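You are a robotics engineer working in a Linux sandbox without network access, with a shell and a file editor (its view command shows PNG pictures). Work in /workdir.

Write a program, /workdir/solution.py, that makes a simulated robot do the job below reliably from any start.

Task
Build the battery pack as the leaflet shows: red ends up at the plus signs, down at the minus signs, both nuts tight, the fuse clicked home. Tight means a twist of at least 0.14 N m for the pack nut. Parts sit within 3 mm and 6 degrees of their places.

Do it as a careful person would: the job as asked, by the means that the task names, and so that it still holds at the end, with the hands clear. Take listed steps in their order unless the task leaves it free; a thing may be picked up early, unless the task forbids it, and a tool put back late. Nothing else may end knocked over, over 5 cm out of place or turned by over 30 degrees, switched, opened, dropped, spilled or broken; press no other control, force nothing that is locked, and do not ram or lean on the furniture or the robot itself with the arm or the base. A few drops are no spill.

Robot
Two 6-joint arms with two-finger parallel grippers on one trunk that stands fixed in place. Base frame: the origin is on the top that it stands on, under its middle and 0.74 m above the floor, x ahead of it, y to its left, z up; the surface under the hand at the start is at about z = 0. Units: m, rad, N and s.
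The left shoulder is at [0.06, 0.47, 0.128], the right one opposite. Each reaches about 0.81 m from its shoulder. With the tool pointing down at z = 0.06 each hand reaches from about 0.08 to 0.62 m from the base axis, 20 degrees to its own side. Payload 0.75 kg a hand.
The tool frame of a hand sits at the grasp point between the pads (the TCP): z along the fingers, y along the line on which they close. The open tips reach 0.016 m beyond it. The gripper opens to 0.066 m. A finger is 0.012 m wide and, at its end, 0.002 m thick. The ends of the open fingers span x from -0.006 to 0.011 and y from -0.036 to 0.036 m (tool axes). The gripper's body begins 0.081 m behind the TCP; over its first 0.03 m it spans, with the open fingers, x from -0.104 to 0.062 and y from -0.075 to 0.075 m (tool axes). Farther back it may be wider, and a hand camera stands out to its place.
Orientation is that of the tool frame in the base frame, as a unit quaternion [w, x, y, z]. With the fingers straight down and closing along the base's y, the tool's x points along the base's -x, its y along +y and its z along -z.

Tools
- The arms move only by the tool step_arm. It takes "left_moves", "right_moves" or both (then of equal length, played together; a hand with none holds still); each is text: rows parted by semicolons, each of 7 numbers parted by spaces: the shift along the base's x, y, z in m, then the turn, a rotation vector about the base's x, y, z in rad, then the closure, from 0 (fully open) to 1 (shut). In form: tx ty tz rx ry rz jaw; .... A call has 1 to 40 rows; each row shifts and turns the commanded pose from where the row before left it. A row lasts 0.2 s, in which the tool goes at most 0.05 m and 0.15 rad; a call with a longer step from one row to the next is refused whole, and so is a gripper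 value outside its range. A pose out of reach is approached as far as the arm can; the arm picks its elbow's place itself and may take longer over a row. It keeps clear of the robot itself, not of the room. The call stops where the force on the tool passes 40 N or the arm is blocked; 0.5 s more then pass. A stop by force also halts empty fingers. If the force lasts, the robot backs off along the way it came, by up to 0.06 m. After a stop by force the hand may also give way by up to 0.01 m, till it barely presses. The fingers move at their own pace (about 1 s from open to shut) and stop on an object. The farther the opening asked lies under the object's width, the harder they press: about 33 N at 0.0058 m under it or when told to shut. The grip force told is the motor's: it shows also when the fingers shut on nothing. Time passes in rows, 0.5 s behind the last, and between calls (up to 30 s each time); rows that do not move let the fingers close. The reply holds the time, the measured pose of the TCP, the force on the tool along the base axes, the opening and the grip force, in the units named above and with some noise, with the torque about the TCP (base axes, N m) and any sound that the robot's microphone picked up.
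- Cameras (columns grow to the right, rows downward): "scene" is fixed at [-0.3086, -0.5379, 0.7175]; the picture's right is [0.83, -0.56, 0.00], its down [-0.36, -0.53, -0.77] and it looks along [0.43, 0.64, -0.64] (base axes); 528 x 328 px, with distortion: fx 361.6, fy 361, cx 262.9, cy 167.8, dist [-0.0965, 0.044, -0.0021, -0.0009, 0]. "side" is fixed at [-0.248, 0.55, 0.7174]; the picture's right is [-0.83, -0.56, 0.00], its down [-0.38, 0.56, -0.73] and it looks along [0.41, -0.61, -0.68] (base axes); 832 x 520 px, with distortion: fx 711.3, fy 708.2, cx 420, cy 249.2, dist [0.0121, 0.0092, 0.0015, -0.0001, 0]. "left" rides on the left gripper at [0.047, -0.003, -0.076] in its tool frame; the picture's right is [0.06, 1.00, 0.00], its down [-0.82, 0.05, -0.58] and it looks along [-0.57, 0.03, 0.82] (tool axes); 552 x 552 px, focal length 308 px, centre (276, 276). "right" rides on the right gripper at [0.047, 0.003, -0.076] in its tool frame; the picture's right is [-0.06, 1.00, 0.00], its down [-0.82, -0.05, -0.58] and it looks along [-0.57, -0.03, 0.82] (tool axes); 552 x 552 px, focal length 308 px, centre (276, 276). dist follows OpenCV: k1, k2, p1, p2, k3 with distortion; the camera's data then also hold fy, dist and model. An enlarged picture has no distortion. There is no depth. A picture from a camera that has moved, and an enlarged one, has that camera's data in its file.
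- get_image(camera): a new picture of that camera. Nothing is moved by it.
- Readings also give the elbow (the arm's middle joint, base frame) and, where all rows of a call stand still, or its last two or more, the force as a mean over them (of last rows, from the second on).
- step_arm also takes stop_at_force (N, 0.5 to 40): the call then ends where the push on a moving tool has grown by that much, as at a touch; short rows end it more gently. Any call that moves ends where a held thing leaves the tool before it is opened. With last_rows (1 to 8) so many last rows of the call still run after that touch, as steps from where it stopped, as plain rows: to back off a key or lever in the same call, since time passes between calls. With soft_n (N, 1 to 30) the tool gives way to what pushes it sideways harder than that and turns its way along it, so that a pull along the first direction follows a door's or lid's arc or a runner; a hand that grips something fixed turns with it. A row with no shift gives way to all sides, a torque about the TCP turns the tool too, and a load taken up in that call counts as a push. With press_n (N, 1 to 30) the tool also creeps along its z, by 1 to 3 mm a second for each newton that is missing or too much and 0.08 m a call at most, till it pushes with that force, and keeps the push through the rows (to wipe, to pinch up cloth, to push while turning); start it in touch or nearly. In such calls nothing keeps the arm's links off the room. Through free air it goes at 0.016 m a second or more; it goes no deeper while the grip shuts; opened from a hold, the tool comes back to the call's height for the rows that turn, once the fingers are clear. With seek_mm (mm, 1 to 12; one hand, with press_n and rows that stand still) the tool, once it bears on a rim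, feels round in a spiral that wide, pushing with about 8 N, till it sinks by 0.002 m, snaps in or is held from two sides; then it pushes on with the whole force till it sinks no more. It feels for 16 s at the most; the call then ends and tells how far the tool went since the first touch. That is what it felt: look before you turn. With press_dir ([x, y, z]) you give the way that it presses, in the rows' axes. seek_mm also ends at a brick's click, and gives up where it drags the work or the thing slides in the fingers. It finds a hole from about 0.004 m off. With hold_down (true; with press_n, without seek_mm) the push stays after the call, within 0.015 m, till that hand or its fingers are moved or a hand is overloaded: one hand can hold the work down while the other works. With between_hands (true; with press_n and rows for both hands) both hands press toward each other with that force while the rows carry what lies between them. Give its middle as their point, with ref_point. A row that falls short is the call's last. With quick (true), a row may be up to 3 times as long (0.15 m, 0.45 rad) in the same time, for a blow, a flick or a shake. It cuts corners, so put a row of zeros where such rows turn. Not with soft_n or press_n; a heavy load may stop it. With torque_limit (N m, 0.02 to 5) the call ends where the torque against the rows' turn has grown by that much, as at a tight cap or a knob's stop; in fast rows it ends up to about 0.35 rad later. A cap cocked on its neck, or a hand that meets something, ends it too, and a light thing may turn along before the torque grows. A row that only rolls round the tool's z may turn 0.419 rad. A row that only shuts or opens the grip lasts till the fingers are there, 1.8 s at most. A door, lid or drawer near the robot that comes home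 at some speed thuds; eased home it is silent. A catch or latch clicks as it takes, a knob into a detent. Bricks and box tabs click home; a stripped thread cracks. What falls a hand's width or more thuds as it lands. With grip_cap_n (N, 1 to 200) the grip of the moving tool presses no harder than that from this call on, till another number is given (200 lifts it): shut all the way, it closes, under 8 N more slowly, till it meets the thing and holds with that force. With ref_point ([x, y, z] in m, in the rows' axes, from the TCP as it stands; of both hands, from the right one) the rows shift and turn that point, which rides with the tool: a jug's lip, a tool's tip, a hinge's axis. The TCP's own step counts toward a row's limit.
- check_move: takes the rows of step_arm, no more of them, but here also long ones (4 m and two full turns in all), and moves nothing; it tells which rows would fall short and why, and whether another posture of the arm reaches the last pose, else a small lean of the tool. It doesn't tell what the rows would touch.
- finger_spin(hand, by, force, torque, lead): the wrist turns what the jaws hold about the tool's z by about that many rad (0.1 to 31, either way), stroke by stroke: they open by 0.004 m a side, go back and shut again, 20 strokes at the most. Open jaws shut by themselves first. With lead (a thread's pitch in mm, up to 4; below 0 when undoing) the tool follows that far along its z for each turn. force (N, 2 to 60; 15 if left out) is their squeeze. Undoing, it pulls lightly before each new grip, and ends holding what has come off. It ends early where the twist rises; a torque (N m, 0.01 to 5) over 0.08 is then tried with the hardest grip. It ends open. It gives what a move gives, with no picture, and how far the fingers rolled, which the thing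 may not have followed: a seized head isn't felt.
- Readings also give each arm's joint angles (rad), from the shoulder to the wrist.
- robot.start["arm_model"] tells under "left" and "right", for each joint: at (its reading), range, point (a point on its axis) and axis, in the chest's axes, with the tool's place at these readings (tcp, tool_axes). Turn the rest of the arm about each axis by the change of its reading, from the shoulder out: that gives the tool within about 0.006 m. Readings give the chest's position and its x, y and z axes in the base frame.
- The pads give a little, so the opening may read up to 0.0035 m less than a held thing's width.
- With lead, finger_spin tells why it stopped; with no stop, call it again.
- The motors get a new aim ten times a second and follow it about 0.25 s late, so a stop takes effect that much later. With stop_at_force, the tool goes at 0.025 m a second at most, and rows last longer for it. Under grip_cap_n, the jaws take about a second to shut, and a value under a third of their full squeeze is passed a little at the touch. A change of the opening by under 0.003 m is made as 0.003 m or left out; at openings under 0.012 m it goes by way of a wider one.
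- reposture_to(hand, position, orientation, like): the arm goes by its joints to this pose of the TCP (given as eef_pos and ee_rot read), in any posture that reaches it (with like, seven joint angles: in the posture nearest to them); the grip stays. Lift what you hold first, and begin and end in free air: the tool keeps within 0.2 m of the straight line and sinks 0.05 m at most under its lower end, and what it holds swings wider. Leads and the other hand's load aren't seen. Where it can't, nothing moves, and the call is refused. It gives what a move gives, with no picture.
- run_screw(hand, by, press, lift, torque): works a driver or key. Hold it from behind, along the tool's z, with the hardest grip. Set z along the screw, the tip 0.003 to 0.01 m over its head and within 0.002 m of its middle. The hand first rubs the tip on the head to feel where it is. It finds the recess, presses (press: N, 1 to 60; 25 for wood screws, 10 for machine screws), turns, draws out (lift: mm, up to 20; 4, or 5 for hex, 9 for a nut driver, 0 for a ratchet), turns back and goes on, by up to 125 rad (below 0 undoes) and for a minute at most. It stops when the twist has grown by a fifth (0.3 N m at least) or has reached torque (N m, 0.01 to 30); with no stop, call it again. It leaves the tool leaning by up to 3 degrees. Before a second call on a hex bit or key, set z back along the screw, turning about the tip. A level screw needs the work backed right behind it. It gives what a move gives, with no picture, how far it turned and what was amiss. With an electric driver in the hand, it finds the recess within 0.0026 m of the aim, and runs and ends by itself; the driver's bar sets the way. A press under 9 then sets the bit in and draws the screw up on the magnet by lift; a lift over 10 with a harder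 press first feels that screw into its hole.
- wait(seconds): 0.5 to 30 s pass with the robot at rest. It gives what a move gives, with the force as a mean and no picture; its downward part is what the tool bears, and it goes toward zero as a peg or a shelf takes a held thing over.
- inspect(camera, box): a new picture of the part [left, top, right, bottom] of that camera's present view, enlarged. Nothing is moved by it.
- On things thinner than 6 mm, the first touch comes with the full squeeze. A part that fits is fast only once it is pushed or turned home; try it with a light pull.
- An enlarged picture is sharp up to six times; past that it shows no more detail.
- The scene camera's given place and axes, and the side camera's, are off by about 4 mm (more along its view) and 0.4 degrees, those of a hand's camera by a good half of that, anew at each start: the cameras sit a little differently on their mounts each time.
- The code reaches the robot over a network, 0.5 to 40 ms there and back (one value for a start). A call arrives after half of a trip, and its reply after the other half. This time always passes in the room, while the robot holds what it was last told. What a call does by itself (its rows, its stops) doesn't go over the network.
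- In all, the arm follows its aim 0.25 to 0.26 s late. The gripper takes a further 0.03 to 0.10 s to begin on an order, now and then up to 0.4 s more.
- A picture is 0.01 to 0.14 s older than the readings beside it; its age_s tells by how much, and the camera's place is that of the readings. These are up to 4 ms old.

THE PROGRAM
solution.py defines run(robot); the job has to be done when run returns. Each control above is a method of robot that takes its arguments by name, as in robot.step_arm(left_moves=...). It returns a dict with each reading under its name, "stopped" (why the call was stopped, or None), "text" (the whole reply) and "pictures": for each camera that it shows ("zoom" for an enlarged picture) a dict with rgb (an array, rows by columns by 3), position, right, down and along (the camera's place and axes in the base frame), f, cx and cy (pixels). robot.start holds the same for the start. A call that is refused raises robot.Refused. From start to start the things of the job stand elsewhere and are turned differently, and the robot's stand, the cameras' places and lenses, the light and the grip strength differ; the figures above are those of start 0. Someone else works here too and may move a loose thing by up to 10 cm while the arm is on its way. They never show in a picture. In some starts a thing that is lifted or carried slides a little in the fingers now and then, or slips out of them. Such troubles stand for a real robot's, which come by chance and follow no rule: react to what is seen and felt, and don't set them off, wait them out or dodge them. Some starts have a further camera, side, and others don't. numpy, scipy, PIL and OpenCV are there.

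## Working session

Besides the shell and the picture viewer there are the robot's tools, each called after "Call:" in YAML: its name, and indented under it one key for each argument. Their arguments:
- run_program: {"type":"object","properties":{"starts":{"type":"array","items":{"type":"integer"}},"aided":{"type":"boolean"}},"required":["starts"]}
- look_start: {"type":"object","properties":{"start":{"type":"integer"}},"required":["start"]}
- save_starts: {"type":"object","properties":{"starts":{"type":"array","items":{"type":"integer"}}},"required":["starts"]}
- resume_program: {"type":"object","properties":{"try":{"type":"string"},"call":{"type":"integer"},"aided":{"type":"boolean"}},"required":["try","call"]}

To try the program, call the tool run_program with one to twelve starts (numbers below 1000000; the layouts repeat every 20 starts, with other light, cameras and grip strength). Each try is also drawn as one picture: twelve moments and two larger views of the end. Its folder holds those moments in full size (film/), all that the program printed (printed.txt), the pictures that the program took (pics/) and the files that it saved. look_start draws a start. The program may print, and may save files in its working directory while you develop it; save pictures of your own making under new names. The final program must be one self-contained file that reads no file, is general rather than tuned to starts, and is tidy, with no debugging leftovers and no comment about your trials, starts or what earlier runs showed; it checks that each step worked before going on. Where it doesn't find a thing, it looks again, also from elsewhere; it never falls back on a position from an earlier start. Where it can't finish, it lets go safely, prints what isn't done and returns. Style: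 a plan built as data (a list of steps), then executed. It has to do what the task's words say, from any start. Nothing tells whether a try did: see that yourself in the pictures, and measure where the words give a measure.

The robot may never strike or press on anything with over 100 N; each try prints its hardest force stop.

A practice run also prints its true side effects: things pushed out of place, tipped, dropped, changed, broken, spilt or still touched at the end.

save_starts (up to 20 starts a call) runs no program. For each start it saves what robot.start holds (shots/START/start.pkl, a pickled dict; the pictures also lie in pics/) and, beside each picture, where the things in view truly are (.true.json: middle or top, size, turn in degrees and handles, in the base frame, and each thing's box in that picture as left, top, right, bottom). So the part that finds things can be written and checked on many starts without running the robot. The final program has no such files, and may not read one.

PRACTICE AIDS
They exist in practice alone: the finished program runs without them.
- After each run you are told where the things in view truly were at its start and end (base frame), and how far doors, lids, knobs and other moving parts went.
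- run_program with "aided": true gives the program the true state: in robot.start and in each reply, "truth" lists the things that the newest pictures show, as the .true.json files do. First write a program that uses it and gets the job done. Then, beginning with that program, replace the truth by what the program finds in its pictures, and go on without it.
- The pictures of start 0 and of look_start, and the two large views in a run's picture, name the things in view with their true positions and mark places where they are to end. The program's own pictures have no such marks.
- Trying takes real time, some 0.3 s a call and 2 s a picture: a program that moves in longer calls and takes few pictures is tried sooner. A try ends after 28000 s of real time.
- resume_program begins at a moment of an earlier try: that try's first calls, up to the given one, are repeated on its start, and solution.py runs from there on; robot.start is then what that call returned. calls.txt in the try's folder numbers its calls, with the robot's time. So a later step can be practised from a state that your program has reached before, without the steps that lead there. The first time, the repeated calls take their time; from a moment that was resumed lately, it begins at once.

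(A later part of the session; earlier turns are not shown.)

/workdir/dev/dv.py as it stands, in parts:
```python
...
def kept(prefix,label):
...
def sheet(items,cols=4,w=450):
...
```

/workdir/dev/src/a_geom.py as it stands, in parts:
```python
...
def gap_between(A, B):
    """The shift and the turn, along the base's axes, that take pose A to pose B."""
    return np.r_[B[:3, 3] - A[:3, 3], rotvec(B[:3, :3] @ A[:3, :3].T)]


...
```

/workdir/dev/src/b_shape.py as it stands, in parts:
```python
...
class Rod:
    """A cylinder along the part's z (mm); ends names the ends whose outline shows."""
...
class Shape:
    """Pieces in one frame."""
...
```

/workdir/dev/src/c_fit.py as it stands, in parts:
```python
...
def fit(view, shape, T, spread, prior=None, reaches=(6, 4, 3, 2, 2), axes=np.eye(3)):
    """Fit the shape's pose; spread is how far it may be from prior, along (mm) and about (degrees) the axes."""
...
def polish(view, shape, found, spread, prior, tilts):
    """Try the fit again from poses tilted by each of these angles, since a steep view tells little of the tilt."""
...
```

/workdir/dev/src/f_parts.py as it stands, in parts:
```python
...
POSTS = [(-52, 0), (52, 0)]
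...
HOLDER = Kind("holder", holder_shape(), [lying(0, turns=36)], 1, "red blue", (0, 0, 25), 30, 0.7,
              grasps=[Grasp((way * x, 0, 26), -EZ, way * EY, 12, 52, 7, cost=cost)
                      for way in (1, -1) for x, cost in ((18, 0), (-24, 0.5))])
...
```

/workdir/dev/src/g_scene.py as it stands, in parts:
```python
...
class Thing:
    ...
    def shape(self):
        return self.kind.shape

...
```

Call:
run_program:
  starts: [0,1,2,4,5,8]
  aided: true

```text
start 0: the program ran to its end; ended at 343 s after 166 calls; force stops 0; side effects: none; picture: runs/012_start0/film.png
truly, at the start (base frame, m): cell holder middle [0.125, 0.017, 0.047], turned -132.0 degrees; pack cell middle [0.144, 0.196, 0.037], turned 167.0 degrees; pack cell middle [0.074, 0.217, 0.037], turned -170.0 degrees; pack cell middle [0.121, 0.298, 0.037], turned -2.0 degrees; pack cell middle [0.146, 0.23, 0.037], turned 6.0 degrees; pack cell middle [0.22, 0.119, 0.033], turned 121.0 degrees; pack cell middle [0.121, 0.111, 0.033], turned -79.0 degrees; contact plate middle [0.201, -0.2, 0.009], turned -92.0 degrees; protection board middle [0.127, -0.27, 0.016], turned 112.0 degrees; blade fuse middle [0.067, -0.246, 0.014], turned -92.0 degrees; pack nut middle [0.097, -0.161, 0.011], turned -79.0 degrees; pack nut middle [0.028, -0.187, 0.009], turned 70.0 degrees; battery pack leaflet middle [0.381, 0.031, 0.133], turned -91.0 degrees; lid tray middle [0.141, -0.198, 0.008], turned -92.0 degrees; cell tray middle [0.14, 0.225, 0.009], turned -90.0 degrees
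truly, at the end (base frame, m): cell holder middle [0.131, 0.009, 0.047], turned -132.0 degrees; pack cell middle [0.124, -0.017, 0.042], turned 120.0 degrees; pack cell middle [0.123, 0.014, 0.06], turned -172.0 degrees; pack cell middle [0.121, 0.298, 0.037], turned -2.0 degrees; pack cell middle [0.146, 0.23, 0.037], turned 6.0 degrees; pack cell middle [0.156, 0.019, 0.042], turned 164.0 degrees; pack cell middle [0.141, 0.0, 0.042], turned -98.0 degrees; contact plate middle [0.201, -0.2, 0.009], turned -92.0 degrees; protection board middle [0.127, -0.27, 0.016], turned 112.0 degrees; blade fuse middle [0.067, -0.246, 0.014], turned -92.0 degrees; pack nut middle [0.097, -0.161, 0.011], turned -79.0 degrees; pack nut middle [0.028, -0.187, 0.009], turned 70.0 degrees; cell tray middle [0.14, 0.225, 0.009], turned -90.0 degrees; lid tray middle [0.141, -0.198, 0.008], turned -92.0 degrees; battery pack leaflet middle [0.381, 0.031, 0.133], turned -91.0 degrees
Could not put in a cell: the cell is not where it was.

start 1: the program ran to its end; ended at 195 s after 105 calls; force stops 1, the hardest at 40 N; side effects: pack holder is still touched; pack cell1 is still touched; picture: runs/012_start1/film.png
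truly, at the start (base frame, m): cell holder middle [0.23, 0.066, 0.047], turned 171.0 degrees; pack cell middle [0.205, 0.304, 0.037], turned -89.0 degrees; pack cell middle [0.242, 0.212, 0.037], turned -71.0 degrees; pack cell middle [0.282, 0.16, 0.033], turned 51.0 degrees; pack cell middle [0.173, 0.266, 0.037], turned 75.0 degrees; pack cell middle [0.275, 0.255, 0.037], turned -89.0 degrees; pack cell middle [0.309, 0.204, 0.037], turned 178.0 degrees; contact plate middle [0.3, -0.14, 0.009], turned -90.0 degrees; protection board middle [0.285, -0.206, 0.018], turned 17.0 degrees; blade fuse middle [0.168, -0.19, 0.014], turned -90.0 degrees; pack nut middle [0.188, -0.073, 0.011], turned -52.0 degrees; pack nut middle [0.168, -0.135, 0.011], turned -90.0 degrees; lid tray middle [0.24, -0.14, 0.008], turned -90.0 degrees; battery pack leaflet middle [0.482, 0.161, 0.133], turned -95.0 degrees; cell tray middle [0.24, 0.254, 0.009], turned -89.0 degrees
truly, at the end (base frame, m): cell holder middle [0.186, 0.03, 0.047], turned 169.0 degrees; pack cell middle [0.205, 0.304, 0.037], turned -89.0 degrees; pack cell middle [0.217, 0.01, 0.082], turned -63.0 degrees; pack cell middle [0.182, 0.019, 0.042], turned 46.0 degrees; pack cell middle [0.173, 0.266, 0.037], turned 75.0 degrees; pack cell middle [0.275, 0.255, 0.037], turned -89.0 degrees; pack cell middle [0.309, 0.204, 0.037], turned 178.0 degrees; contact plate middle [0.3, -0.14, 0.009], turned -90.0 degrees; protection board middle [0.285, -0.206, 0.018], turned 17.0 degrees; blade fuse middle [0.168, -0.19, 0.014], turned -90.0 degrees; pack nut middle [0.188, -0.073, 0.011], turned -52.0 degrees; pack nut middle [0.168, -0.135, 0.011], turned -90.0 degrees; lid tray middle [0.24, -0.14, 0.008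], turned -90.0 degrees; cell tray middle [0.24, 0.254, 0.009], turned -89.0 degrees; battery pack leaflet middle [0.482, 0.161, 0.133], turned -95.0 degrees
Could not put in a cell: a move was stopped: stopped in row 1 (right hand): the force on the tool passed its limit at 40 N (the readings are from after the stop); the commanded pose is now the measured one.

start 2: the program ran to its end; ended at 36 s after 18 calls; force stops 0; side effects: none; picture: runs/012_start2/film.png
truly, at the start (base frame, m): cell holder middle [0.198, -0.002, 0.047], turned 127.0 degrees; pack cell middle [0.103, 0.239, 0.037], turned 16.0 degrees; pack cell middle [0.176, 0.278, 0.037], turned 32.0 degrees; pack cell middle [0.133, 0.278, 0.037], turned -139.0 degrees; pack cell middle [0.201, 0.11, 0.033], turned -128.0 degrees; pack cell middle [0.102, 0.179, 0.037], turned -79.0 degrees; pack cell middle [0.224, 0.145, 0.037], turned 25.0 degrees; contact plate middle [0.25, -0.19, 0.009], turned -90.0 degrees; protection board middle [0.205, -0.284, 0.013], turned 110.0 degrees; blade fuse middle [0.118, -0.24, 0.014], turned -90.0 degrees; pack nut middle [0.16, -0.14, 0.011], turned 171.0 degrees; pack nut middle [0.118, -0.185, 0.011], turned -90.0 degrees; battery pack leaflet middle [0.427, 0.024, 0.133], turned -93.0 degrees; lid tray middle [0.19, -0.19, 0.008], turned -90.0 degrees; cell tray middle [0.17, 0.205, 0.009], turned -90.0 degrees
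truly, at the end (base frame, m): cell holder middle [0.198, -0.002, 0.047], turned 127.0 degrees; pack cell middle [0.103, 0.239, 0.037], turned 16.0 degrees; pack cell middle [0.176, 0.278, 0.037], turned 32.0 degrees; pack cell middle [0.133, 0.278, 0.037], turned -139.0 degrees; pack cell middle [0.201, 0.11, 0.033], turned -128.0 degrees; pack cell middle [0.102, 0.179, 0.037], turned -79.0 degrees; pack cell middle [0.224, 0.145, 0.037], turned 25.0 degrees; contact plate middle [0.25, -0.19, 0.009], turned -90.0 degrees; protection board middle [0.205, -0.284, 0.013], turned 110.0 degrees; blade fuse middle [0.118, -0.24, 0.014], turned -90.0 degrees; pack nut middle [0.16, -0.14, 0.011], turned 171.0 degrees; pack nut middle [0.118, -0.185, 0.011], turned -90.0 degrees; lid tray middle [0.19, -0.19, 0.008], turned -90.0 degrees; cell tray middle [0.17, 0.205, 0.009], turned -90.0 degrees; battery pack leaflet middle [0.427, 0.024, 0.133], turned -93.0 degrees
Could not calibrate the arms: the pictures of the holder disagree.

start 4: the program ran to its end; ended at 253 s after 133 calls; force stops 0; side effects: none; picture: runs/012_start4/film.png
truly, at the start (base frame, m): cell holder middle [0.257, 0.055, 0.047], turned 136.0 degrees; pack cell middle [0.288, 0.347, 0.033], turned -153.0 degrees; pack cell middle [0.239, 0.216, 0.037], turned -123.0 degrees; pack cell middle [0.181, 0.192, 0.037], turned 159.0 degrees; pack cell middle [0.316, 0.288, 0.037], turned -51.0 degrees; pack cell middle [0.303, 0.232, 0.037], turned -77.0 degrees; pack cell middle [0.246, 0.157, 0.033], turned -131.0 degrees; contact plate middle [0.294, -0.154, 0.009], turned -94.0 degrees; protection board middle [0.218, -0.09, 0.018], turned -28.0 degrees;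 blade fuse middle [0.159, -0.195, 0.014], turned -94.0 degrees; pack nut middle [0.124, -0.041, 0.007], turned 53.0 degrees; pack nut middle [0.146, -0.141, 0.011], turned -117.0 degrees; lid tray middle [0.234, -0.15, 0.008], turned -94.0 degrees; battery pack leaflet middle [0.481, 0.142, 0.133], turned -92.0 degrees; cell tray middle [0.246, 0.253, 0.009], turned -95.0 degrees
truly, at the end (base frame, m): cell holder middle [0.241, 0.019, 0.047], turned 166.0 degrees; pack cell middle [0.288, 0.347, 0.033], turned -153.0 degrees; pack cell middle [0.348, 0.135, 0.009], turned 22.0 degrees; pack cell middle [0.261, 0.001, 0.042], turned 80.0 degrees; pack cell middle [0.316, 0.288, 0.037], turned -51.0 degrees; pack cell middle [0.303, 0.232, 0.037], turned -77.0 degrees; pack cell middle [0.237, 0.007, 0.042], turned -144.0 degrees; contact plate middle [0.294, -0.154, 0.009], turned -94.0 degrees; protection board middle [0.218, -0.09, 0.018], turned -28.0 degrees; blade fuse middle [0.159, -0.195, 0.014], turned -94.0 degrees; pack nut middle [0.124, -0.041, 0.007], turned 53.0 degrees; pack nut middle [0.146, -0.141, 0.011], turned -117.0 degrees; lid tray middle [0.234, -0.15, 0.008], turned -94.0 degrees; cell tray middle [0.246, 0.253, 0.009], turned -95.0 degrees; battery pack leaflet middle [0.481, 0.142, 0.133], turned -92.0 degrees
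Could not put in a cell: the cell is not where it was.

start 5: the program ran to its end; ended at 314 s after 167 calls; force stops 0; side effects: pack cell5 is still touched; picture: runs/012_start5/film.png
truly, at the start (base frame, m): cell holder middle [0.285, 0.049, 0.047], turned 178.0 degrees; pack cell middle [0.348, 0.159, 0.033], turned 136.0 degrees; pack cell middle [0.29, 0.197, 0.037], turned 92.0 degrees; pack cell middle [0.232, 0.161, 0.033], turned -170.0 degrees; pack cell middle [0.293, 0.298, 0.037], turned -172.0 degrees; pack cell middle [0.278, 0.239, 0.037], turned 55.0 degrees; pack cell middle [0.325, 0.205, 0.037], turned -90.0 degrees; contact plate middle [0.35, -0.14, 0.009], turned -90.0 degrees; protection board middle [0.307, -0.205, 0.017], turned -115.0 degrees; blade fuse middle [0.218, -0.19, 0.014], turned -90.0 degrees; pack nut middle [0.225, -0.063, 0.011], turned -131.0 degrees; pack nut middle [0.202, -0.164, 0.011], turned 173.0 degrees; cell tray middle [0.29, 0.255, 0.009], turned -90.0 degrees; lid tray middle [0.29, -0.14, 0.008], turned -90.0 degrees; battery pack leaflet middle [0.529, 0.126, 0.133], turned -90.0 degrees
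truly, at the end (base frame, m): cell holder middle [0.243, 0.036, 0.047], turned 170.0 degrees; pack cell middle [0.265, 0.021, 0.042], turned 137.0 degrees; pack cell middle [0.217, 0.029, 0.042], turned 61.0 degrees; pack cell middle [0.24, 0.025, 0.042], turned -179.0 degrees; pack cell middle [0.293, 0.299, 0.037], turned -172.0 degrees; pack cell middle [0.277, 0.24, 0.037], turned 55.0 degrees; pack cell middle [0.25, 0.012, 0.062], turned 165.0 degrees; contact plate middle [0.35, -0.14, 0.009], turned -90.0 degrees; protection board middle [0.307, -0.205, 0.017], turned -115.0 degrees; blade fuse middle [0.218, -0.19, 0.014], turned -90.0 degrees; pack nut middle [0.225, -0.063, 0.011], turned -131.0 degrees; pack nut middle [0.202, -0.164, 0.011], turned 173.0 degrees; lid tray middle [0.29, -0.14, 0.008], turned -90.0 degrees; cell tray middle [0.29, 0.256, 0.009], turned -90.0 degrees; battery pack leaflet middle [0.529, 0.126, 0.133], turned -90.0 degrees
Could not put in a cell: the holder is not where it was.

start 8: the program ran to its end; ended at 39 s after 19 calls; force stops 0; side effects: none; picture: runs/012_start8/film.png
truly, at the start (base frame, m): cell holder middle [0.155, -0.018, 0.047], turned -6.0 degrees; pack cell middle [0.187, 0.138, 0.037], turned 140.0 degrees; pack cell middle [0.115, 0.197, 0.037], turned -171.0 degrees; pack cell middle [0.176, 0.197, 0.037], turned 49.0 degrees; pack cell middle [0.212, 0.251, 0.037], turned -85.0 degrees; pack cell middle [0.238, 0.164, 0.037], turned -123.0 degrees; pack cell middle [0.125, 0.265, 0.037], turned -42.0 degrees; contact plate middle [0.25, -0.191, 0.009], turned -75.0 degrees; protection board middle [0.245, -0.18, 0.018], turned 17.0 degrees; blade fuse middle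 [0.135, -0.272, 0.014], turned -75.0 degrees; pack nut middle [0.109, -0.171, 0.011], turned -75.0 degrees; pack nut middle [0.121, -0.219, 0.011], turned -75.0 degrees; battery pack leaflet middle [0.443, -0.023, 0.133], turned -93.0 degrees; cell tray middle [0.181, 0.198, 0.009], turned -85.0 degrees; lid tray middle [0.192, -0.206, 0.008], turned -75.0 degrees
truly, at the end (base frame, m): cell holder middle [0.155, -0.018, 0.047], turned -6.0 degrees; pack cell middle [0.187, 0.138, 0.037], turned 140.0 degrees; pack cell middle [0.115, 0.197, 0.037], turned -171.0 degrees; pack cell middle [0.176, 0.197, 0.037], turned 49.0 degrees; pack cell middle [0.212, 0.251, 0.037], turned -85.0 degrees; pack cell middle [0.238, 0.164, 0.037], turned -123.0 degrees; pack cell middle [0.125, 0.265, 0.037], turned -42.0 degrees; contact plate middle [0.25, -0.191, 0.009], turned -75.0 degrees; protection board middle [0.245, -0.18, 0.018], turned 17.0 degrees; blade fuse middle [0.135, -0.272, 0.014], turned -75.0 degrees; pack nut middle [0.109, -0.171, 0.011], turned -75.0 degrees; pack nut middle [0.121, -0.219, 0.011], turned -75.0 degrees; lid tray middle [0.192, -0.206, 0.008], turned -75.0 degrees; cell tray middle [0.181, 0.198, 0.009], turned -85.0 degrees; battery pack leaflet middle [0.443, -0.023, 0.133], turned -93.0 degrees
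Could not calibrate the arms: the pictures of the holder disagree.
```

```bash
cd /workdir/runs; for s in 2 8; do grep -v "try\|cam" 012_start$s/trace.txt | cut -c1-150; done; grep -v "try\|cam" 012_start1/trace.txt | tail -32 | cut -c1-220; grep cam 012_start1/trace.txt | head -30
```

```text
[  0     0] ==== step 0 calibrate the arms
[  6     9]   calibrate left 0.843 424 misfit 0.33 [-0.   -0.02 -0.02 -2.21 -2.55 -1.83] [214.1    0.89]
[  8    13]   calibrate left 0.92 461 misfit 0.687 [ 0.    0.25 -0.08 -0.81 -2.29 -4.18] [208.32  -1.4 ]
[ 11    20]   calibrate left 0.798 402 misfit 8.823 [ 0.    0.23 -0.08 -0.78 -2.28 -4.1 ] [208.35  -1.48]
[ 14    26]   calibrate right 0.956 478 misfit 8.838 [-0.14  0.5  -0.15 -1.86  1.43  2.81] [199.7   -4.06]
[ 16    30]   calibrate right 0.942 503 misfit 8.838 [-0.39  0.39 -0.18 -1.74  1.81  2.39] [199.63  -4.71]
[ 18    36]   calibrate right 0.912 425 misfit 8.836 [-0.36  0.45 -0.26 -1.61  2.06  2.45] [198.83  -4.88]
[ 18    36]   review 0.827 0.823
[ 18    36]   review 0.904 0.9
[ 18    36]   review 0.782 0.761
[ 18    36]   review 0.94 0.936
[ 18    36]   review 0.927 0.927
[ 18    36]   review 0.895 0.893
[ 18    36]   reviewed 8.836 [198.83  -4.88]
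[ 18    36] TROUBLE the pictures of the holder disagree
[ 18    36] real 65.877 cpu 11.616
[  0     0] ==== step 0 calibrate the arms
[  7    13]   calibrate left 0.956 439 misfit 0.232 [-0.    0.13  0.12  1.49  2.3   1.36] [148.   -25.05]
[ 10    18]   calibrate left 0.928 435 misfit 0.733 [ 0.    0.7  -0.69  2.47  3.53 -1.22] [140.72 -26.21]
[ 12    23]   calibrate left 0.891 448 misfit 0.996 [ 0.    0.72 -0.71  2.57  3.61 -1.03] [140.5  -26.31]
[ 15    30]   calibrate right 0.879 429 misfit 2.014 [-0.63 -1.98  0.05  3.37  1.77  4.53] [149.18 -24.27]
[ 17    34]   calibrate right 0.879 398 misfit 8.816 [-1.67 -1.01  0.54  4.57 -0.05  1.  ] [157.32 -22.06]
[ 19    39]   calibrate right 0.758 389 misfit 11.318 [-1.71 -0.86  0.24  5.18  0.2   1.18] [156.02 -21.04]
[ 19    39]   review 0.939 0.939
[ 19    39]   review 0.911 0.911
[ 19    39]   review 0.875 0.873
[ 19    39]   review 0.863 0.855
[ 19    39]   review 0.861 0.861
[ 19    39]   review 0.743 0.697
[ 19    39]   reviewed 11.318 [156.02 -21.04]
[ 19    39] TROUBLE the pictures of the holder disagree
[ 19    39] real 74.235 cpu 11.478
[ 59   111]   down 0.0 [-0.39  0.84 -0.28  0.04  0.25  0.39]
[ 63   115]   sight holder 0.904 378 moved [ 0.17 -0.57 -0.08  0.13  0.01  0.33] [199.89  31.1    0.84]
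[ 63   115]   sight cell 0.728 75 moved [-0.44 -0.91 -0.16 -0.46  0.9   0.  ] [197.22  18.76  42.71]
[ 63   115]   seated [  0.65   0.35  -0.06  -1.21  -1.13 179.68]
[ 63   115] ==== step 4 put in a cell
[ 63   115] pick cell left [235.77 214.62  35.83] yaw 120.0
[ 65   123]   sight cell 0.573 75 moved [ 0.35  1.1   0.89  0.58  0.15 -3.03] [236.11 215.72  36.72]
[ 68   127] settle [ 0.19  0.5   0.46 -0.12  0.12 -0.17]
[ 69   128]   closed on cell left 0.017 [ 0.31  0.54  0.37 -0.11  0.11 -0.1 ]
[ 70   130] hand over [ 97.87  42.95 169.34] [ 0.42 -0.91  0.  ] [ 100.64    5.41  141.76 -139.67   63.93    9.56] [ 60.15  13.08 129.02 119.06  69.29 -12.53]
[ 73   144]   sight cell 0.821 96 moved [-3.97  0.02  3.69 -0.2   0.01 -1.49] [ 98.63  11.02 165.8 ]
[ 75   145]   sight cell 0.872 102 moved [ 0.37 -0.56 -0.04 -0.09 -0.03 -0.06] [ 99.1   10.56 165.48]
[ 78   150] settle [ 0.76 -0.15  1.8   0.1   0.65 -0.68]
[ 79   151] settle [ 0.69  0.16  0.45  0.03 -0.12 -0.82]
[ 80   152]   closed on cell right 0.017 [ 0.65  0.41 -0.75 -0.3  -0.26 -0.94]
[ 85   168]   in hand cell 0.787 74 off [-0.35  0.07  1.42  0.24  0.1   0.01] 0.017
[ 86   168]   sight holder 0.872 287 moved [-2.31  0.03  0.1  -0.46  0.54 -0.01] [197.57  31.13   0.94]
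[ 89   172] settle [-0.37  0.11  2.51  0.14 -0.26  0.1 ]
[ 90   173] settle [-0.37  0.1   2.42  0.14 -0.26  0.1 ]
[ 91   174] settle [-0.38  0.1   2.24  0.1  -0.25  0.1 ]
[ 92   175] settle [ 0.69 -0.71  1.37 -0.1  -0.49 -0.14]
[ 93   176] settle [ 0.83 -0.43  1.25 -0.04 -0.51 -0.14]
[ 93   176]   over [ 0.83 -0.43  1.25 -0.04 -0.51 -0.14]
[ 94   178]   entered [-2.16 -1.26 -7.24 -0.61  0.4  -0.16]
[ 98   185]   in hand cell 0.842 80 off [ 1.81 -1.19 -0.48  2.55  3.95  0.07] 0.017
[ 99   185]   sight holder 0.923 312 moved [ 0.57 -0.38 -0.05 -0.   -0.06  0.08] [198.14  30.75   0.89]
[102   192] settle [-11.56   1.29  -7.28  -0.83   1.11   0.83]
[103   193] settle [-11.18   0.96  -7.56  -0.88   1.13   0.9 ]
[104   194] settle [-9.7   0.49 -7.6  -0.84  1.04  0.63]
[105   195]    >> step_arm stopped in row 1 (right hand): the force on the tool passed its limit at 40 N (the readings are from after the stop); the commanded pose is now the measured one ['stops so far: 1, the hardest a
[105   195] TROUBLE a move was stopped: stopped in row 1 (right hand): the force on the tool passed its limit at 40 N (the readings are from after the stop); the commanded pose is now the measured one
[105   195] real 390.449 cpu 48.465
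[  3     4]    cam [-0.18  0.32 -0.35  0.03 -0.01  0.07]
[  5     9]    cam [-0.22  0.12  0.12 -0.02  0.01  0.02]
[  7    13]    cam [ 0.53 -0.66  0.2   0.11 -0.07  0.05]
[  9    16]    cam [ 0.23 -1.48 -0.18  0.11 -0.18  0.03]
[ 11    21]    cam [ 0.44  0.3  -0.25  0.08  0.01  0.07]
[ 14    28]    cam [-0.6   0.59  0.03 -0.1  -0.12  0.04]
[ 16    31]    cam [-0.76  0.13 -0.41 -0.04 -0.17  0.05]
[ 18    36]    cam [-0.04  0.34 -0.13 -0.01  0.05 -0.09]
[ 21    43]    cam [ 0.31  0.12 -0.1   0.01  0.01  0.06]
[ 23    46]    cam [-0.26 -0.02 -0.36 -0.02  0.04 -0.02]
[ 25    48]    cam [ 0.27  0.28 -0.17  0.02  0.02  0.07]
[ 27    50]    cam [-0.55 -0.1  -0.12  0.    0.05 -0.02]
[ 29    68]    cam [ 0.66  0.45 -0.42  0.09 -0.02  0.05]
[ 40    82]    cam [ 0.16  0.38 -0.16  0.06  0.07  0.09]
[ 42    89]    cam [ 0.65 -0.43 -0.34  0.1  -0.03  0.03]
[ 49   100]    cam [ 0.84 -0.38 -0.35  0.18 -0.06  0.12]
[ 50   100]    cam [ 0.85 -0.48 -0.34  0.17 -0.06  0.13]
[ 63   115]    cam [ 0.53 -0.45 -0.03  0.1  -0.06  0.07]
[ 65   123]    cam [ 0.72 -0.24 -0.31  0.1  -0.03  0.13]
[ 73   144]    cam [-0.88  0.48 -0.03  0.07 -0.07  0.05]
[ 75   145]    cam [-0.66  0.85  0.49  0.09 -0.11  0.12]
[ 85   168]    cam [ 0.21 -0.13 -0.06 -0.04  0.04 -0.01]
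[ 86   168]    cam [ 0.07 -0.18 -0.72 -0.09 -0.    0.  ]
[ 95   178]    cam [-0.16 -0.16 -0.16 -0.01  0.05 -0.02]
[ 98   185]    cam [-0.23  0.44 -0.04 -0.06  0.   -0.03]
[ 99   185]    cam [-0.33  0.72 -0.24 -0.05  0.   -0.06]
```

```bash
cd /workdir/runs; for s in 0 4 5; do echo == $s; grep -v "try\|cam" 012_start$s/trace.txt | tail -24 | cut -c1-190; done; cd ../dev; python v.py 012_start8 calibrate 3 450
```

```text
== 0
[130   273] pick cell left [ 71.88 215.78  35.57] yaw 90.0
[133   281]   sight cell 0.72 95 moved [-0.14  0.72  0.5   0.14  0.08 -6.99] [ 71.74 216.49  36.07]
[135   284] settle [-0.07 -0.59  0.62 -0.01  0.04 -0.04]
[137   287]   closed on cell left 0.017 [ 0.57 -0.17 -0.03  0.    0.02 -0.04]
[138   288] hand over [161.25  43.81 170.66] [-0.42 -0.91 -0.  ] [ 52.87  12.63 129.56 112.65  73.35 -10.51] [  93.06    7.75  137.75 -147.1    60.01  -17.92]
[141   304]   sight cell 0.811 103 moved [-1.89 -2.58 -0.05 -0.41  0.19  0.14] [138.33  10.31 161.48]
[143   306] settle [-0.2  -0.06  0.39  0.22  0.28  0.06]
[145   309] settle [-1.9   0.26  0.5  -0.19 -0.08  0.73]
[146   310] settle [ 1.54 -0.96 -0.34 -0.41  0.06 -0.1 ]
[147   311]   closed on cell right 0.017 [ 0.38 -0.5  -0.63 -0.49  0.04  0.23]
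[152   327]   in hand cell 0.772 71 off [-0.87 -0.01  1.   -0.12 -2.88 -0.  ] 0.017
[153   327]   sight holder 0.665 159 moved [-0.18  0.28  0.05  0.02  0.05  0.04] [129.12   8.43   0.04]
[156   332] settle [ 0.33  1.13  4.66  0.35 -0.27  0.04]
[157   333] settle [ 0.48  0.59  4.34  0.23 -0.31 -0.07]
[158   334] settle [-1.8  -0.9   3.91 -0.09  0.11 -0.28]
[159   335] settle [ 0.39 -1.58  3.67 -0.3  -0.37 -0.03]
[160   336] settle [-0.33 -0.93  3.31 -0.18 -0.2  -0.06]
[160   336]   over [-0.33 -0.93  3.31 -0.18 -0.2  -0.06]
[161   337]   entered [ 1.41 -0.82 -1.6  -0.37  0.03 -0.24]
[162   339]   down 0.0 [ 1.58 -1.9  -6.62 -1.2   0.07 -0.3 ]
[166   343]   sight holder 0.793 311 moved [ 0.41 -0.11 -0.19 -0.05  0.   -0.08] [129.52   8.32  -0.15]
[166   343]   sight cell 0.375 33 moved [ 1.57 -4.97  1.02  0.14  4.47  0.01] [121.75  11.34  43.08]
[166   343] TROUBLE the cell is not where it was
[166   343] real 755.211 cpu 86.087
== 4
[ 97   180] pick cell left [238.95 216.3   35.7 ] yaw 120.0
[100   190]   sight cell 0.595 78 moved [-0.84  0.26 -0.09  0.29  0.11 -3.02] [238.12 216.56  35.61]
[103   194] settle [ 0.7  -0.62  0.95  0.07 -0.06  0.09]
[104   195] settle [-0.26  0.6   0.09  0.37  0.17  0.27]
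[105   196]   closed on cell left 0.017 [-1.29  0.12 -0.12  0.27  0.41  0.3 ]
[106   197] hand over [ 97.58  43.35 169.01] [ 0.42 -0.91 -0.  ] [ 100.52    5.09  141.93 -139.95   63.32    9.2 ] [ 60.15  13.08 129.02 119.06  69.29 -12.53]
[109   211]   sight cell 0.844 103 moved [ 0.7  -1.82  0.56 -0.34 -0.13 -0.49] [108.14   8.25 167.31]
[111   214] settle [ 0.36 -0.2   0.64  0.41  0.29 -0.  ]
[113   216] settle [ 0.36 -0.5  -0.09 -0.23  0.09  0.05]
[114   217]   closed on cell right 0.017 [ 0.6  -0.48  0.04 -0.19  0.05 -0.05]
[119   235]   in hand cell 0.719 69 off [ 0.35 -0.17  1.01  0.23 -0.12  0.  ] 0.017
[120   235]   sight holder 0.891 271 moved [ 0.15 -0.14 -0.22 -0.04  0.   -0.02] [239.45  20.35   0.07]
[123   242] settle [-0.22  4.5  13.2   1.3  -0.55  0.17]
[124   243] settle [-1.16  1.93 -0.07 -0.13 -0.1   0.21]
[125   244] settle [-1.29 -0.57 -0.4  -0.55  0.25  0.11]
[126   245] settle [ 0.61  1.15 -1.15 -0.12 -0.09  0.1 ]
[127   246] settle [-0.67 -1.62 -1.41 -0.72  0.2   0.05]
[127   246]   over [-0.67 -1.62 -1.41 -0.72  0.2   0.05]
[128   247]   entered [-0.34  0.23 -1.39 -0.16  0.23 -0.04]
[129   249]   down 0.0 [-0.43 -0.39 -3.13 -0.26  0.26 -0.05]
[133   253]   sight holder 0.848 329 moved [-0.19 -0.7   0.06  0.04 -0.   -0.03] [239.25  19.64   0.13]
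[133   253]   sight cell 0.278 35 moved [-5.76 -2.02 10.41 -0.   -0.46 -7.  ] [207.32  12.89  52.42]
[133   253] TROUBLE the cell is not where it was
[133   253] real 559.618 cpu 61.997
== 5
[135   250] settle [ 0.17  0.78  2.73  0.38 -0.23  0.04]
[136   251] settle [ 0.12  0.88  1.43  0.23 -0.27  0.08]
[137   252] settle [-0.58 -0.38 -0.96 -0.18 -0.01  0.02]
[137   252]   over [-0.58 -0.38 -0.96 -0.18 -0.01  0.02]
[138   253]   entered [ 0.53  0.97 -0.91 -0.13  0.06 -0.12]
[139   255]   down 0.0 [ 0.7   1.64 -0.54 -0.05  0.11  0.07]
[143   259]   sight holder 0.736 282 moved [-0.37 -0.9   0.61  0.03  0.02  0.91] [240.6   24.22   1.03]
[143   259]   sight cell 0.67 69 moved [-0.35 -2.12  2.32  0.13  1.1   7.01] [213.91  20.14  44.72]
[143   259]   seated [-0.22 -0.73 -1.7   0.57  0.98 23.91]
[143   259] ==== step 6 put in a cell
[143   259] pick cell left [334.48 201.4   35.08] yaw 134.952
[146   268]   sight cell 0.679 89 moved [-3.32  0.61  1.4   0.53  3.45  6.85] [331.16 202.02  36.49]
[149   273]   closed on cell left 0.017 [ 0.92 -0.87  0.16  0.01  0.02 -0.09]
[150   274] hand over [160.41  43.98 171.48] [-0.42 -0.91 -0.  ] [ 52.98  12.39 129.7  112.74  73.23 -10.39] [  93.06    7.75  137.75 -147.1    60.01  -17.92]
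[153   287]   sight cell 0.793 96 moved [-2.77  0.27  3.62  0.63 -0.31  0.8 ] [138.58  11.42 172.  ]
[155   289] settle [ 0.97  0.03 -1.94 -0.73  0.2  -0.45]
[156   290] settle [-0.79  0.52 -0.73 -0.53 -0.07 -0.08]
[158   293] settle [-1.21 -0.08  2.01  0.2   0.11  0.16]
[159   294] settle [ 0.81  0.04  0.31 -0.27  0.17  0.08]
[160   295]   closed on cell right 0.017 [-0.27  0.13 -0.94 -0.62  0.34  0.33]
[166   314]   in hand cell 0.862 81 off [-0.31 -0.01 -0.93 -0.31 -1.65 -0.01] 0.017
[167   314]   sight holder 0.362 67 moved [ 6.56  3.34 -0.78 -0.41 -0.13  3.96] [247.16  27.57   0.25]
[167   314] TROUBLE the holder is not where it was
[167   314] real 663.874 cpu 68.524
```

View /workdir/dev/t.png

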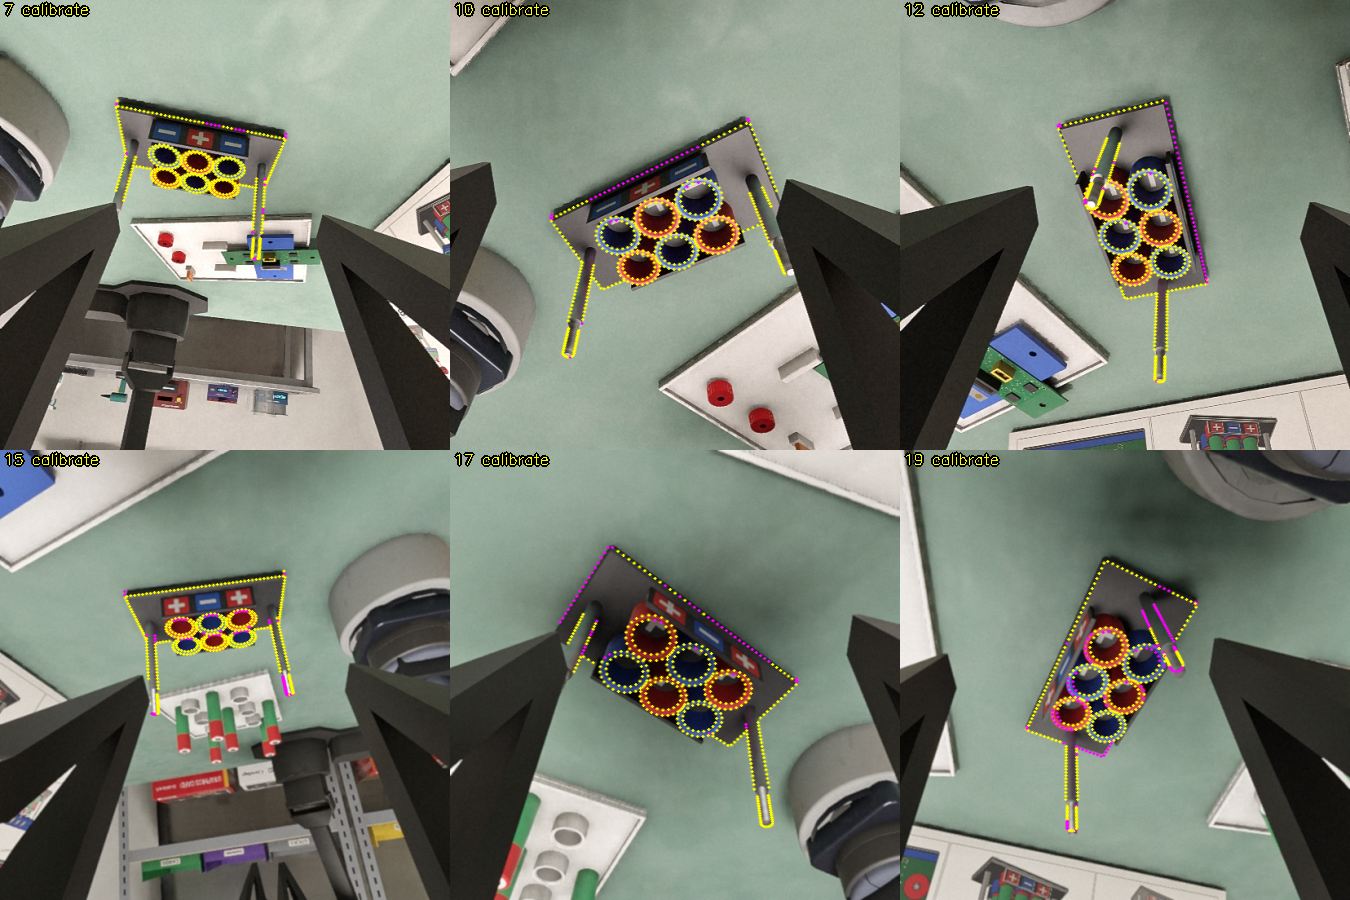

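```bash
cd /workdir/runs; ls 012_start8/pics | grep -v true| grep json | tr '\n' ' '; for f in 012_start8/pics/*.json; do case $f in *true*) ;; *) echo $f $(cat $f | cut -c130-); esac; done; grep cam 012_start8/trace.txt; grep cam 012_start2/trace.txt; cd ../dev; cat > t24.py <<'E'
exec(open('dv.py').read())
out=[]
for v in kept('012_start8','calibrate')[3:]+kept('012_start2','calibrate')[2:3]:
    F=fit(v,HOLDER.shape,v.T,(30,30,20,4,4,20)); G=polish(v,HOLDER.shape,F,(30,30,20,4,4,20),v.T,[6,4,2,1,.5])
    print(v.n,F.merit,G.merit,gap_between(F.pose,G.pose)*np.repeat([1e3,57.3],3)); out.append((v,[(HOLDER.shape,G.pose)]))
sheet(out,2,900)
E
python t24.py
```

```text
000_left.json 000_right.json 000_scene.json 000_side.json 003_left.json 006_right.json 008_zoom.json 012_zoom.json 015_zoom.json 019_zoom.json 021_zoom.json 024_zoom.json 012_start8/pics/000_left.json 1, -0.8224], "f": 308.4, "cx": 276.0, "cy": 276.0, "age_s": 0.042}
012_start8/pics/000_right.json 045, -0.8209], "f": 308.4, "cx": 276.0, "cy": 276.0, "age_s": 0.019}
012_start8/pics/000_scene.json 4853, -0.7653], "f": 358.5, "cx": 262.9, "cy": 167.8, "fy": 357.9, "dist": [-0.0965, 0.044, -0.0021, -0.0009, 0], "model": "radial", "age_s": 0.035}
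012_start8/pics/000_side.json 0.5924, -0.7618], "f": 622.2, "cx": 420.0, "cy": 249.2, "fy": 619.5, "dist": [0.0121, 0.0092, 0.0015, -0.0001, 0], "model": "radial", "age_s": 0.043}
012_start8/pics/003_left.json 417, -0.8172], "f": 308.4, "cx": 276.0, "cy": 276.0, "age_s": 0.02}
012_start8/pics/006_right.json -0.035, -0.8166], "f": 308.4, "cx": 276.0, "cy": 276.0, "age_s": 0.034}
012_start8/pics/008_zoom.json 0.9337, -0.357], "f": 372.6, "cx": 270.6, "cy": 333.4, "age_s": 0.043}
012_start8/pics/012_zoom.json -0.4999, -0.8153], "f": 533.7, "cx": 233.6, "cy": 320.1, "age_s": 0.03}
012_start8/pics/015_zoom.json 0.2389, -0.7614], "f": 499.3, "cx": 335.1, "cy": 341.6, "age_s": 0.028}
012_start8/pics/019_zoom.json .9277, -0.3734], "f": 382.6, "cx": 298.9, "cy": 342.4, "age_s": 0.045}
012_start8/pics/021_zoom.json .4297, -0.8538], "f": 547.4, "cx": 308.8, "cy": 317.7, "age_s": 0.021}
012_start8/pics/024_zoom.json 2349, -0.7597], "f": 494.9, "cx": 218.2, "cy": 335.4, "age_s": 0.05}
[  3     4]    cam [-0.43  0.43 -0.42  0.08  0.01  0.03]
[  5     9]    cam [-0.09  0.2  -0.15 -0.02 -0.04  0.04]
[  7    13]    cam [ 0.09 -1.08 -0.02 -0.   -0.07  0.01]
[ 10    18]    cam [-0.16 -0.88 -0.27  0.09 -0.06  0.03]
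[ 12    23]    cam [ 0.16  0.21 -0.2   0.08  0.05  0.01]
[ 15    30]    cam [-0.2   1.11  0.15 -0.03 -0.11  0.01]
[ 17    34]    cam [-0.85  1.16 -0.11 -0.03 -0.1   0.04]
[ 19    39]    cam [-0.23  0.41  0.08 -0.06 -0.07  0.02]
[  2     2]    cam [-0.32  0.21  0.08 -0.03  0.02  0.03]
[  4     6]    cam [-0.27  0.04 -0.59 -0.05 -0.03  0.06]
[  6     9]    cam [ 0.65  0.38 -0.42  0.08  0.18 -0.08]
[  8    13]    cam [ 0.98 -0.1  -0.28  0.19  0.15 -0.06]
[ 11    20]    cam [-0.06  0.15 -0.13 -0.    0.04  0.01]
[ 14    26]    cam [-0.5   0.19  0.06  0.2  -0.11 -0.09]
[ 16    30]    cam [-0.74 -0.61 -0.07  0.27 -0.07  0.1 ]
[ 18    36]    cam [-0.32  0.25 -0.09  0.07 -0.05 -0.03]
15 0.859195887506801 0.8615226912682881 [-0.01 -0.03  0.03  0.02 -0.01  0.  ]
17 0.8568618451249098 0.8612751334834002 [-0.    0.01 -0.01 -0.   -0.   -0.  ]
19 0.714614440318248 0.7430043061754582 [ 0.22  0.18 -0.32  0.15 -0.16  0.01]
11 0.77015558698727 0.779635910030016 [-0.32  0.09  0.2   0.21  0.54 -0.08]
```

View /workdir/dev/t.png

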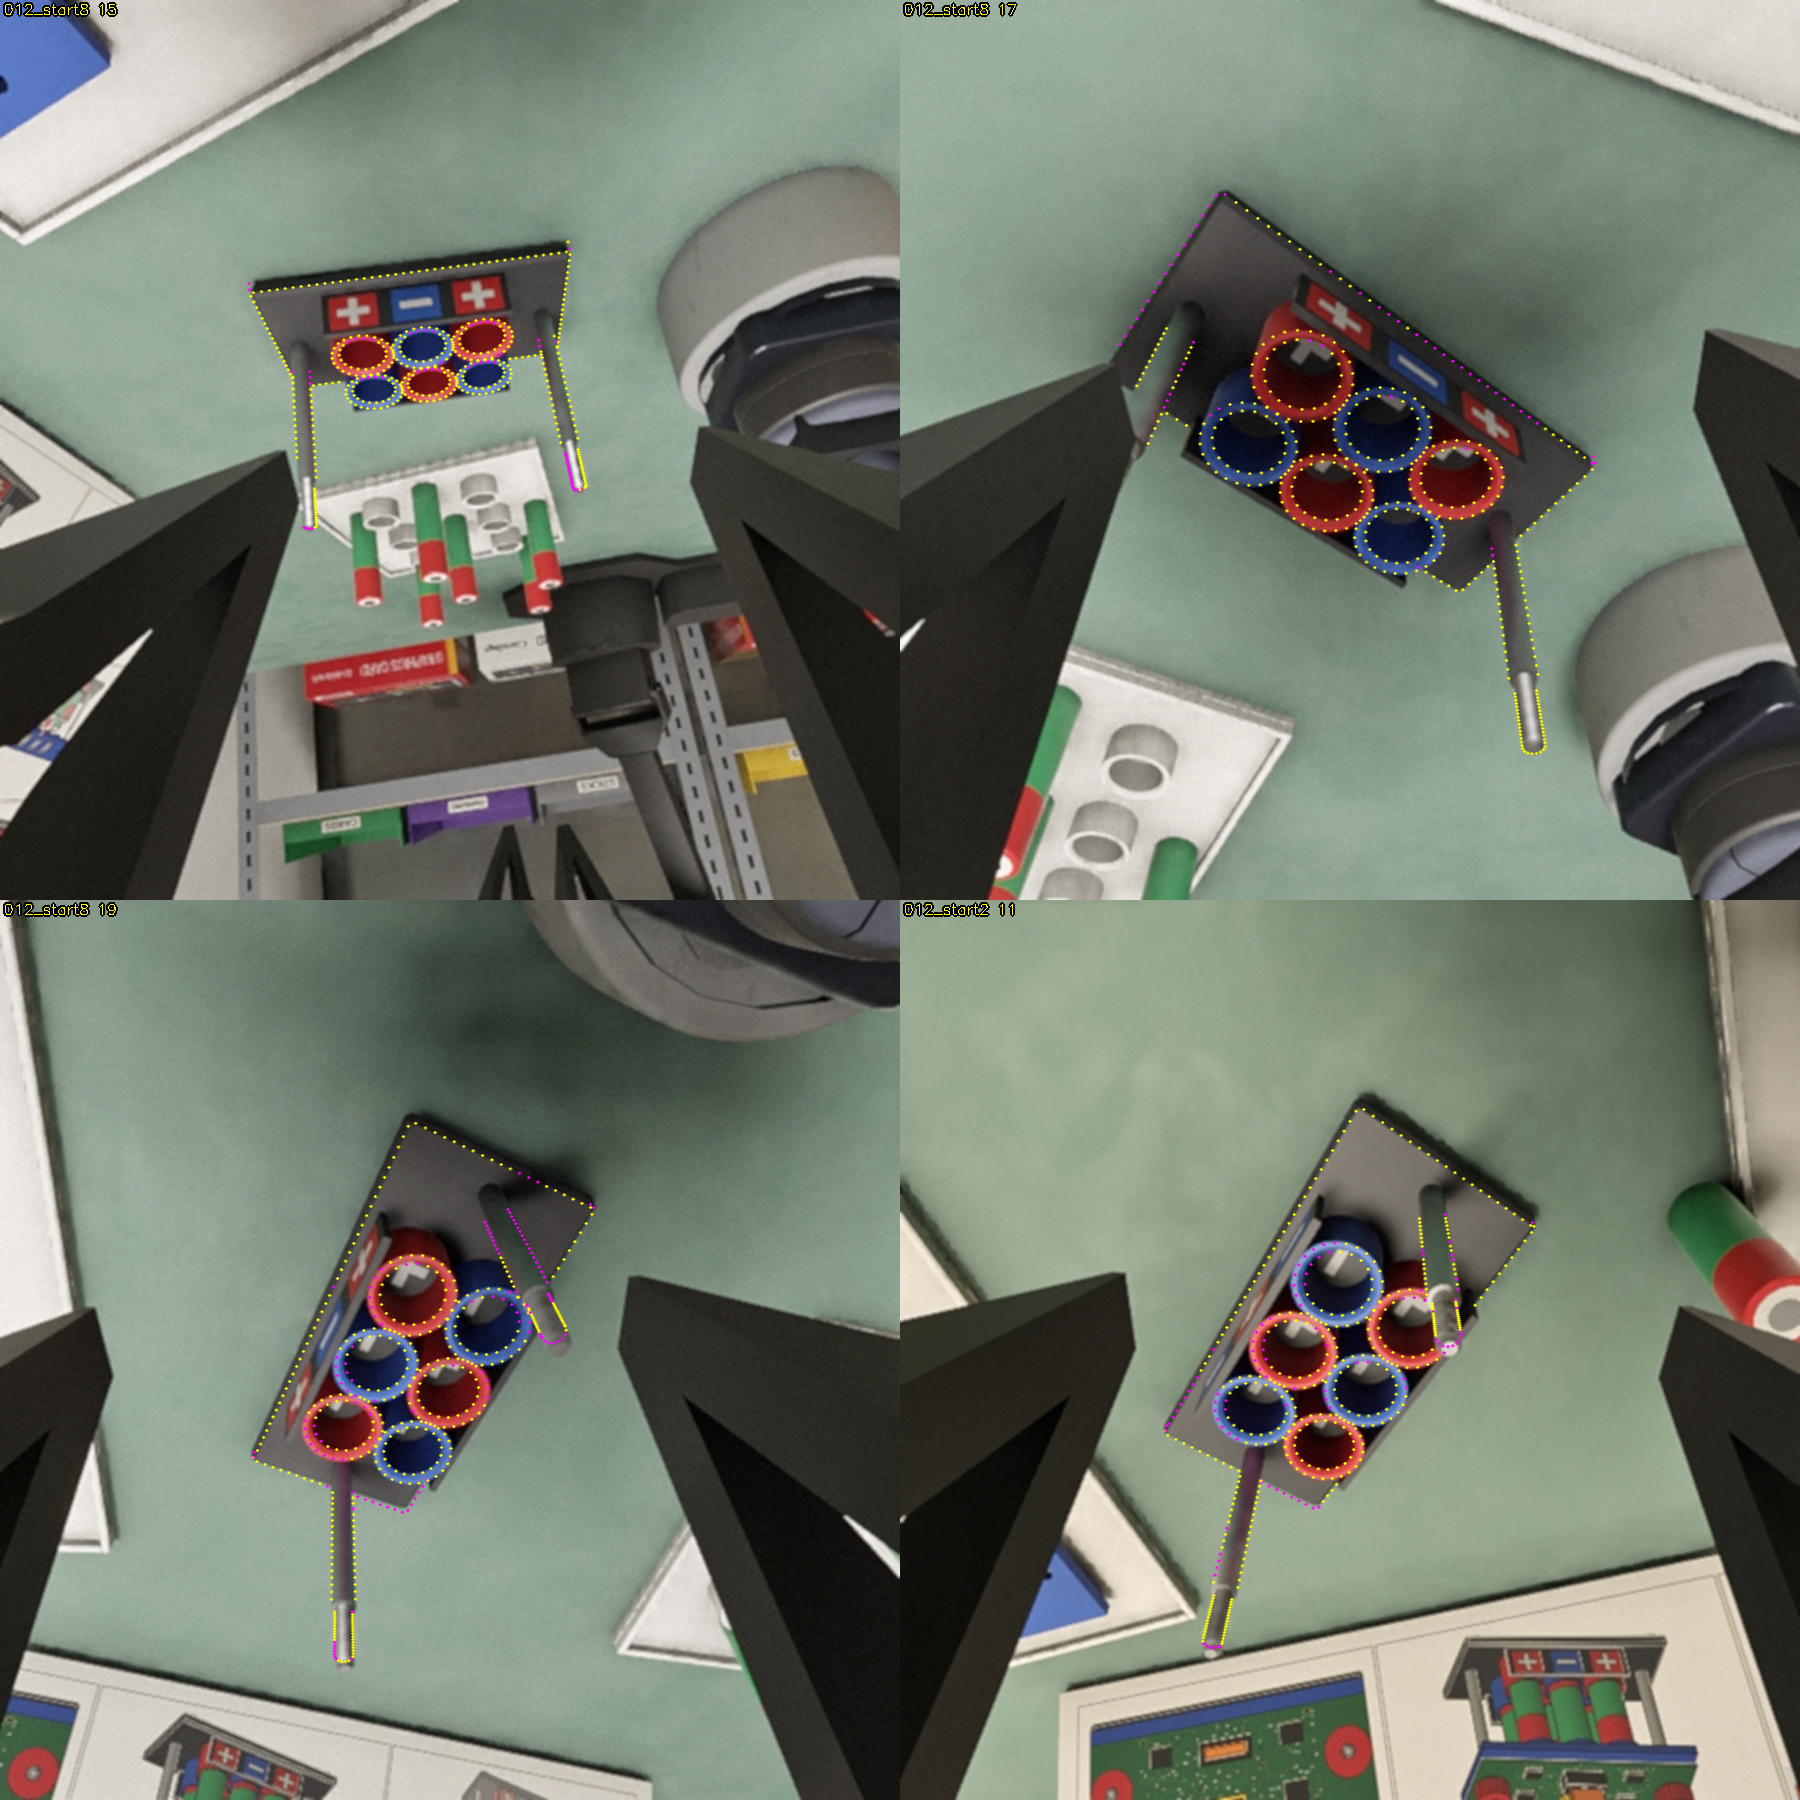

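```bash
cd /workdir/dev; cat > t24.py <<'E'
exec(open('dv.py').read())
out=[]
P=HOLDER.shape.pieces
rims=Shape(*[p for p in P[1:] if not (isinstance(p,Rod) and p.radius<0.005)],*[Rod(x,y,(20,93),3.5) for x,y in POSTS])
rough=(30,30,20,4,4,20)
for v in kept('012_start8','calibrate')[3:]+kept('012_start2','calibrate')[2:3]:
    F=fit(v,HOLDER.shape,v.T,rough); G=fit(v,rims,v.T,rough); G=polish(v,rims,G,rough,v.T,[4,2]); H=fit(v,HOLDER.shape,G.pose,rough)
    print(v.n,F.merit,G.merit,H.merit,gap_between(F.pose,G.pose)*np.repeat([1e3,57.3],3),gap_between(F.pose,H.pose)*np.repeat([1e3,57.3],3)); out.append((v,[(HOLDER.shape,G.pose)]))
sheet(out[2:],2,900)
E
python t24.py
```

```text
15 0.859195887506801 0.8759814746656852 0.859195887506801 [-0.08 -0.41  0.3  -0.14  0.11  0.07] [-0.    0.01 -0.01  0.01  0.    0.01]
17 0.8568618451249098 0.9516655317217115 0.8612751334834002 [ 0.04 -0.1   0.21  0.07 -0.05 -0.01] [-0.    0.01 -0.01  0.    0.    0.  ]
19 0.714614440318248 0.9586211901306241 0.7126583582243279 [-3.33 -2.04  4.76 -1.09  1.65  0.39] [-0.04 -0.03  0.06 -0.01  0.02  0.01]
11 0.77015558698727 0.961 0.7692414421914333 [-3.31  1.31  4.55  0.63  1.83  0.26] [-1.78  0.65  2.18  0.45  1.29  0.01]
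```

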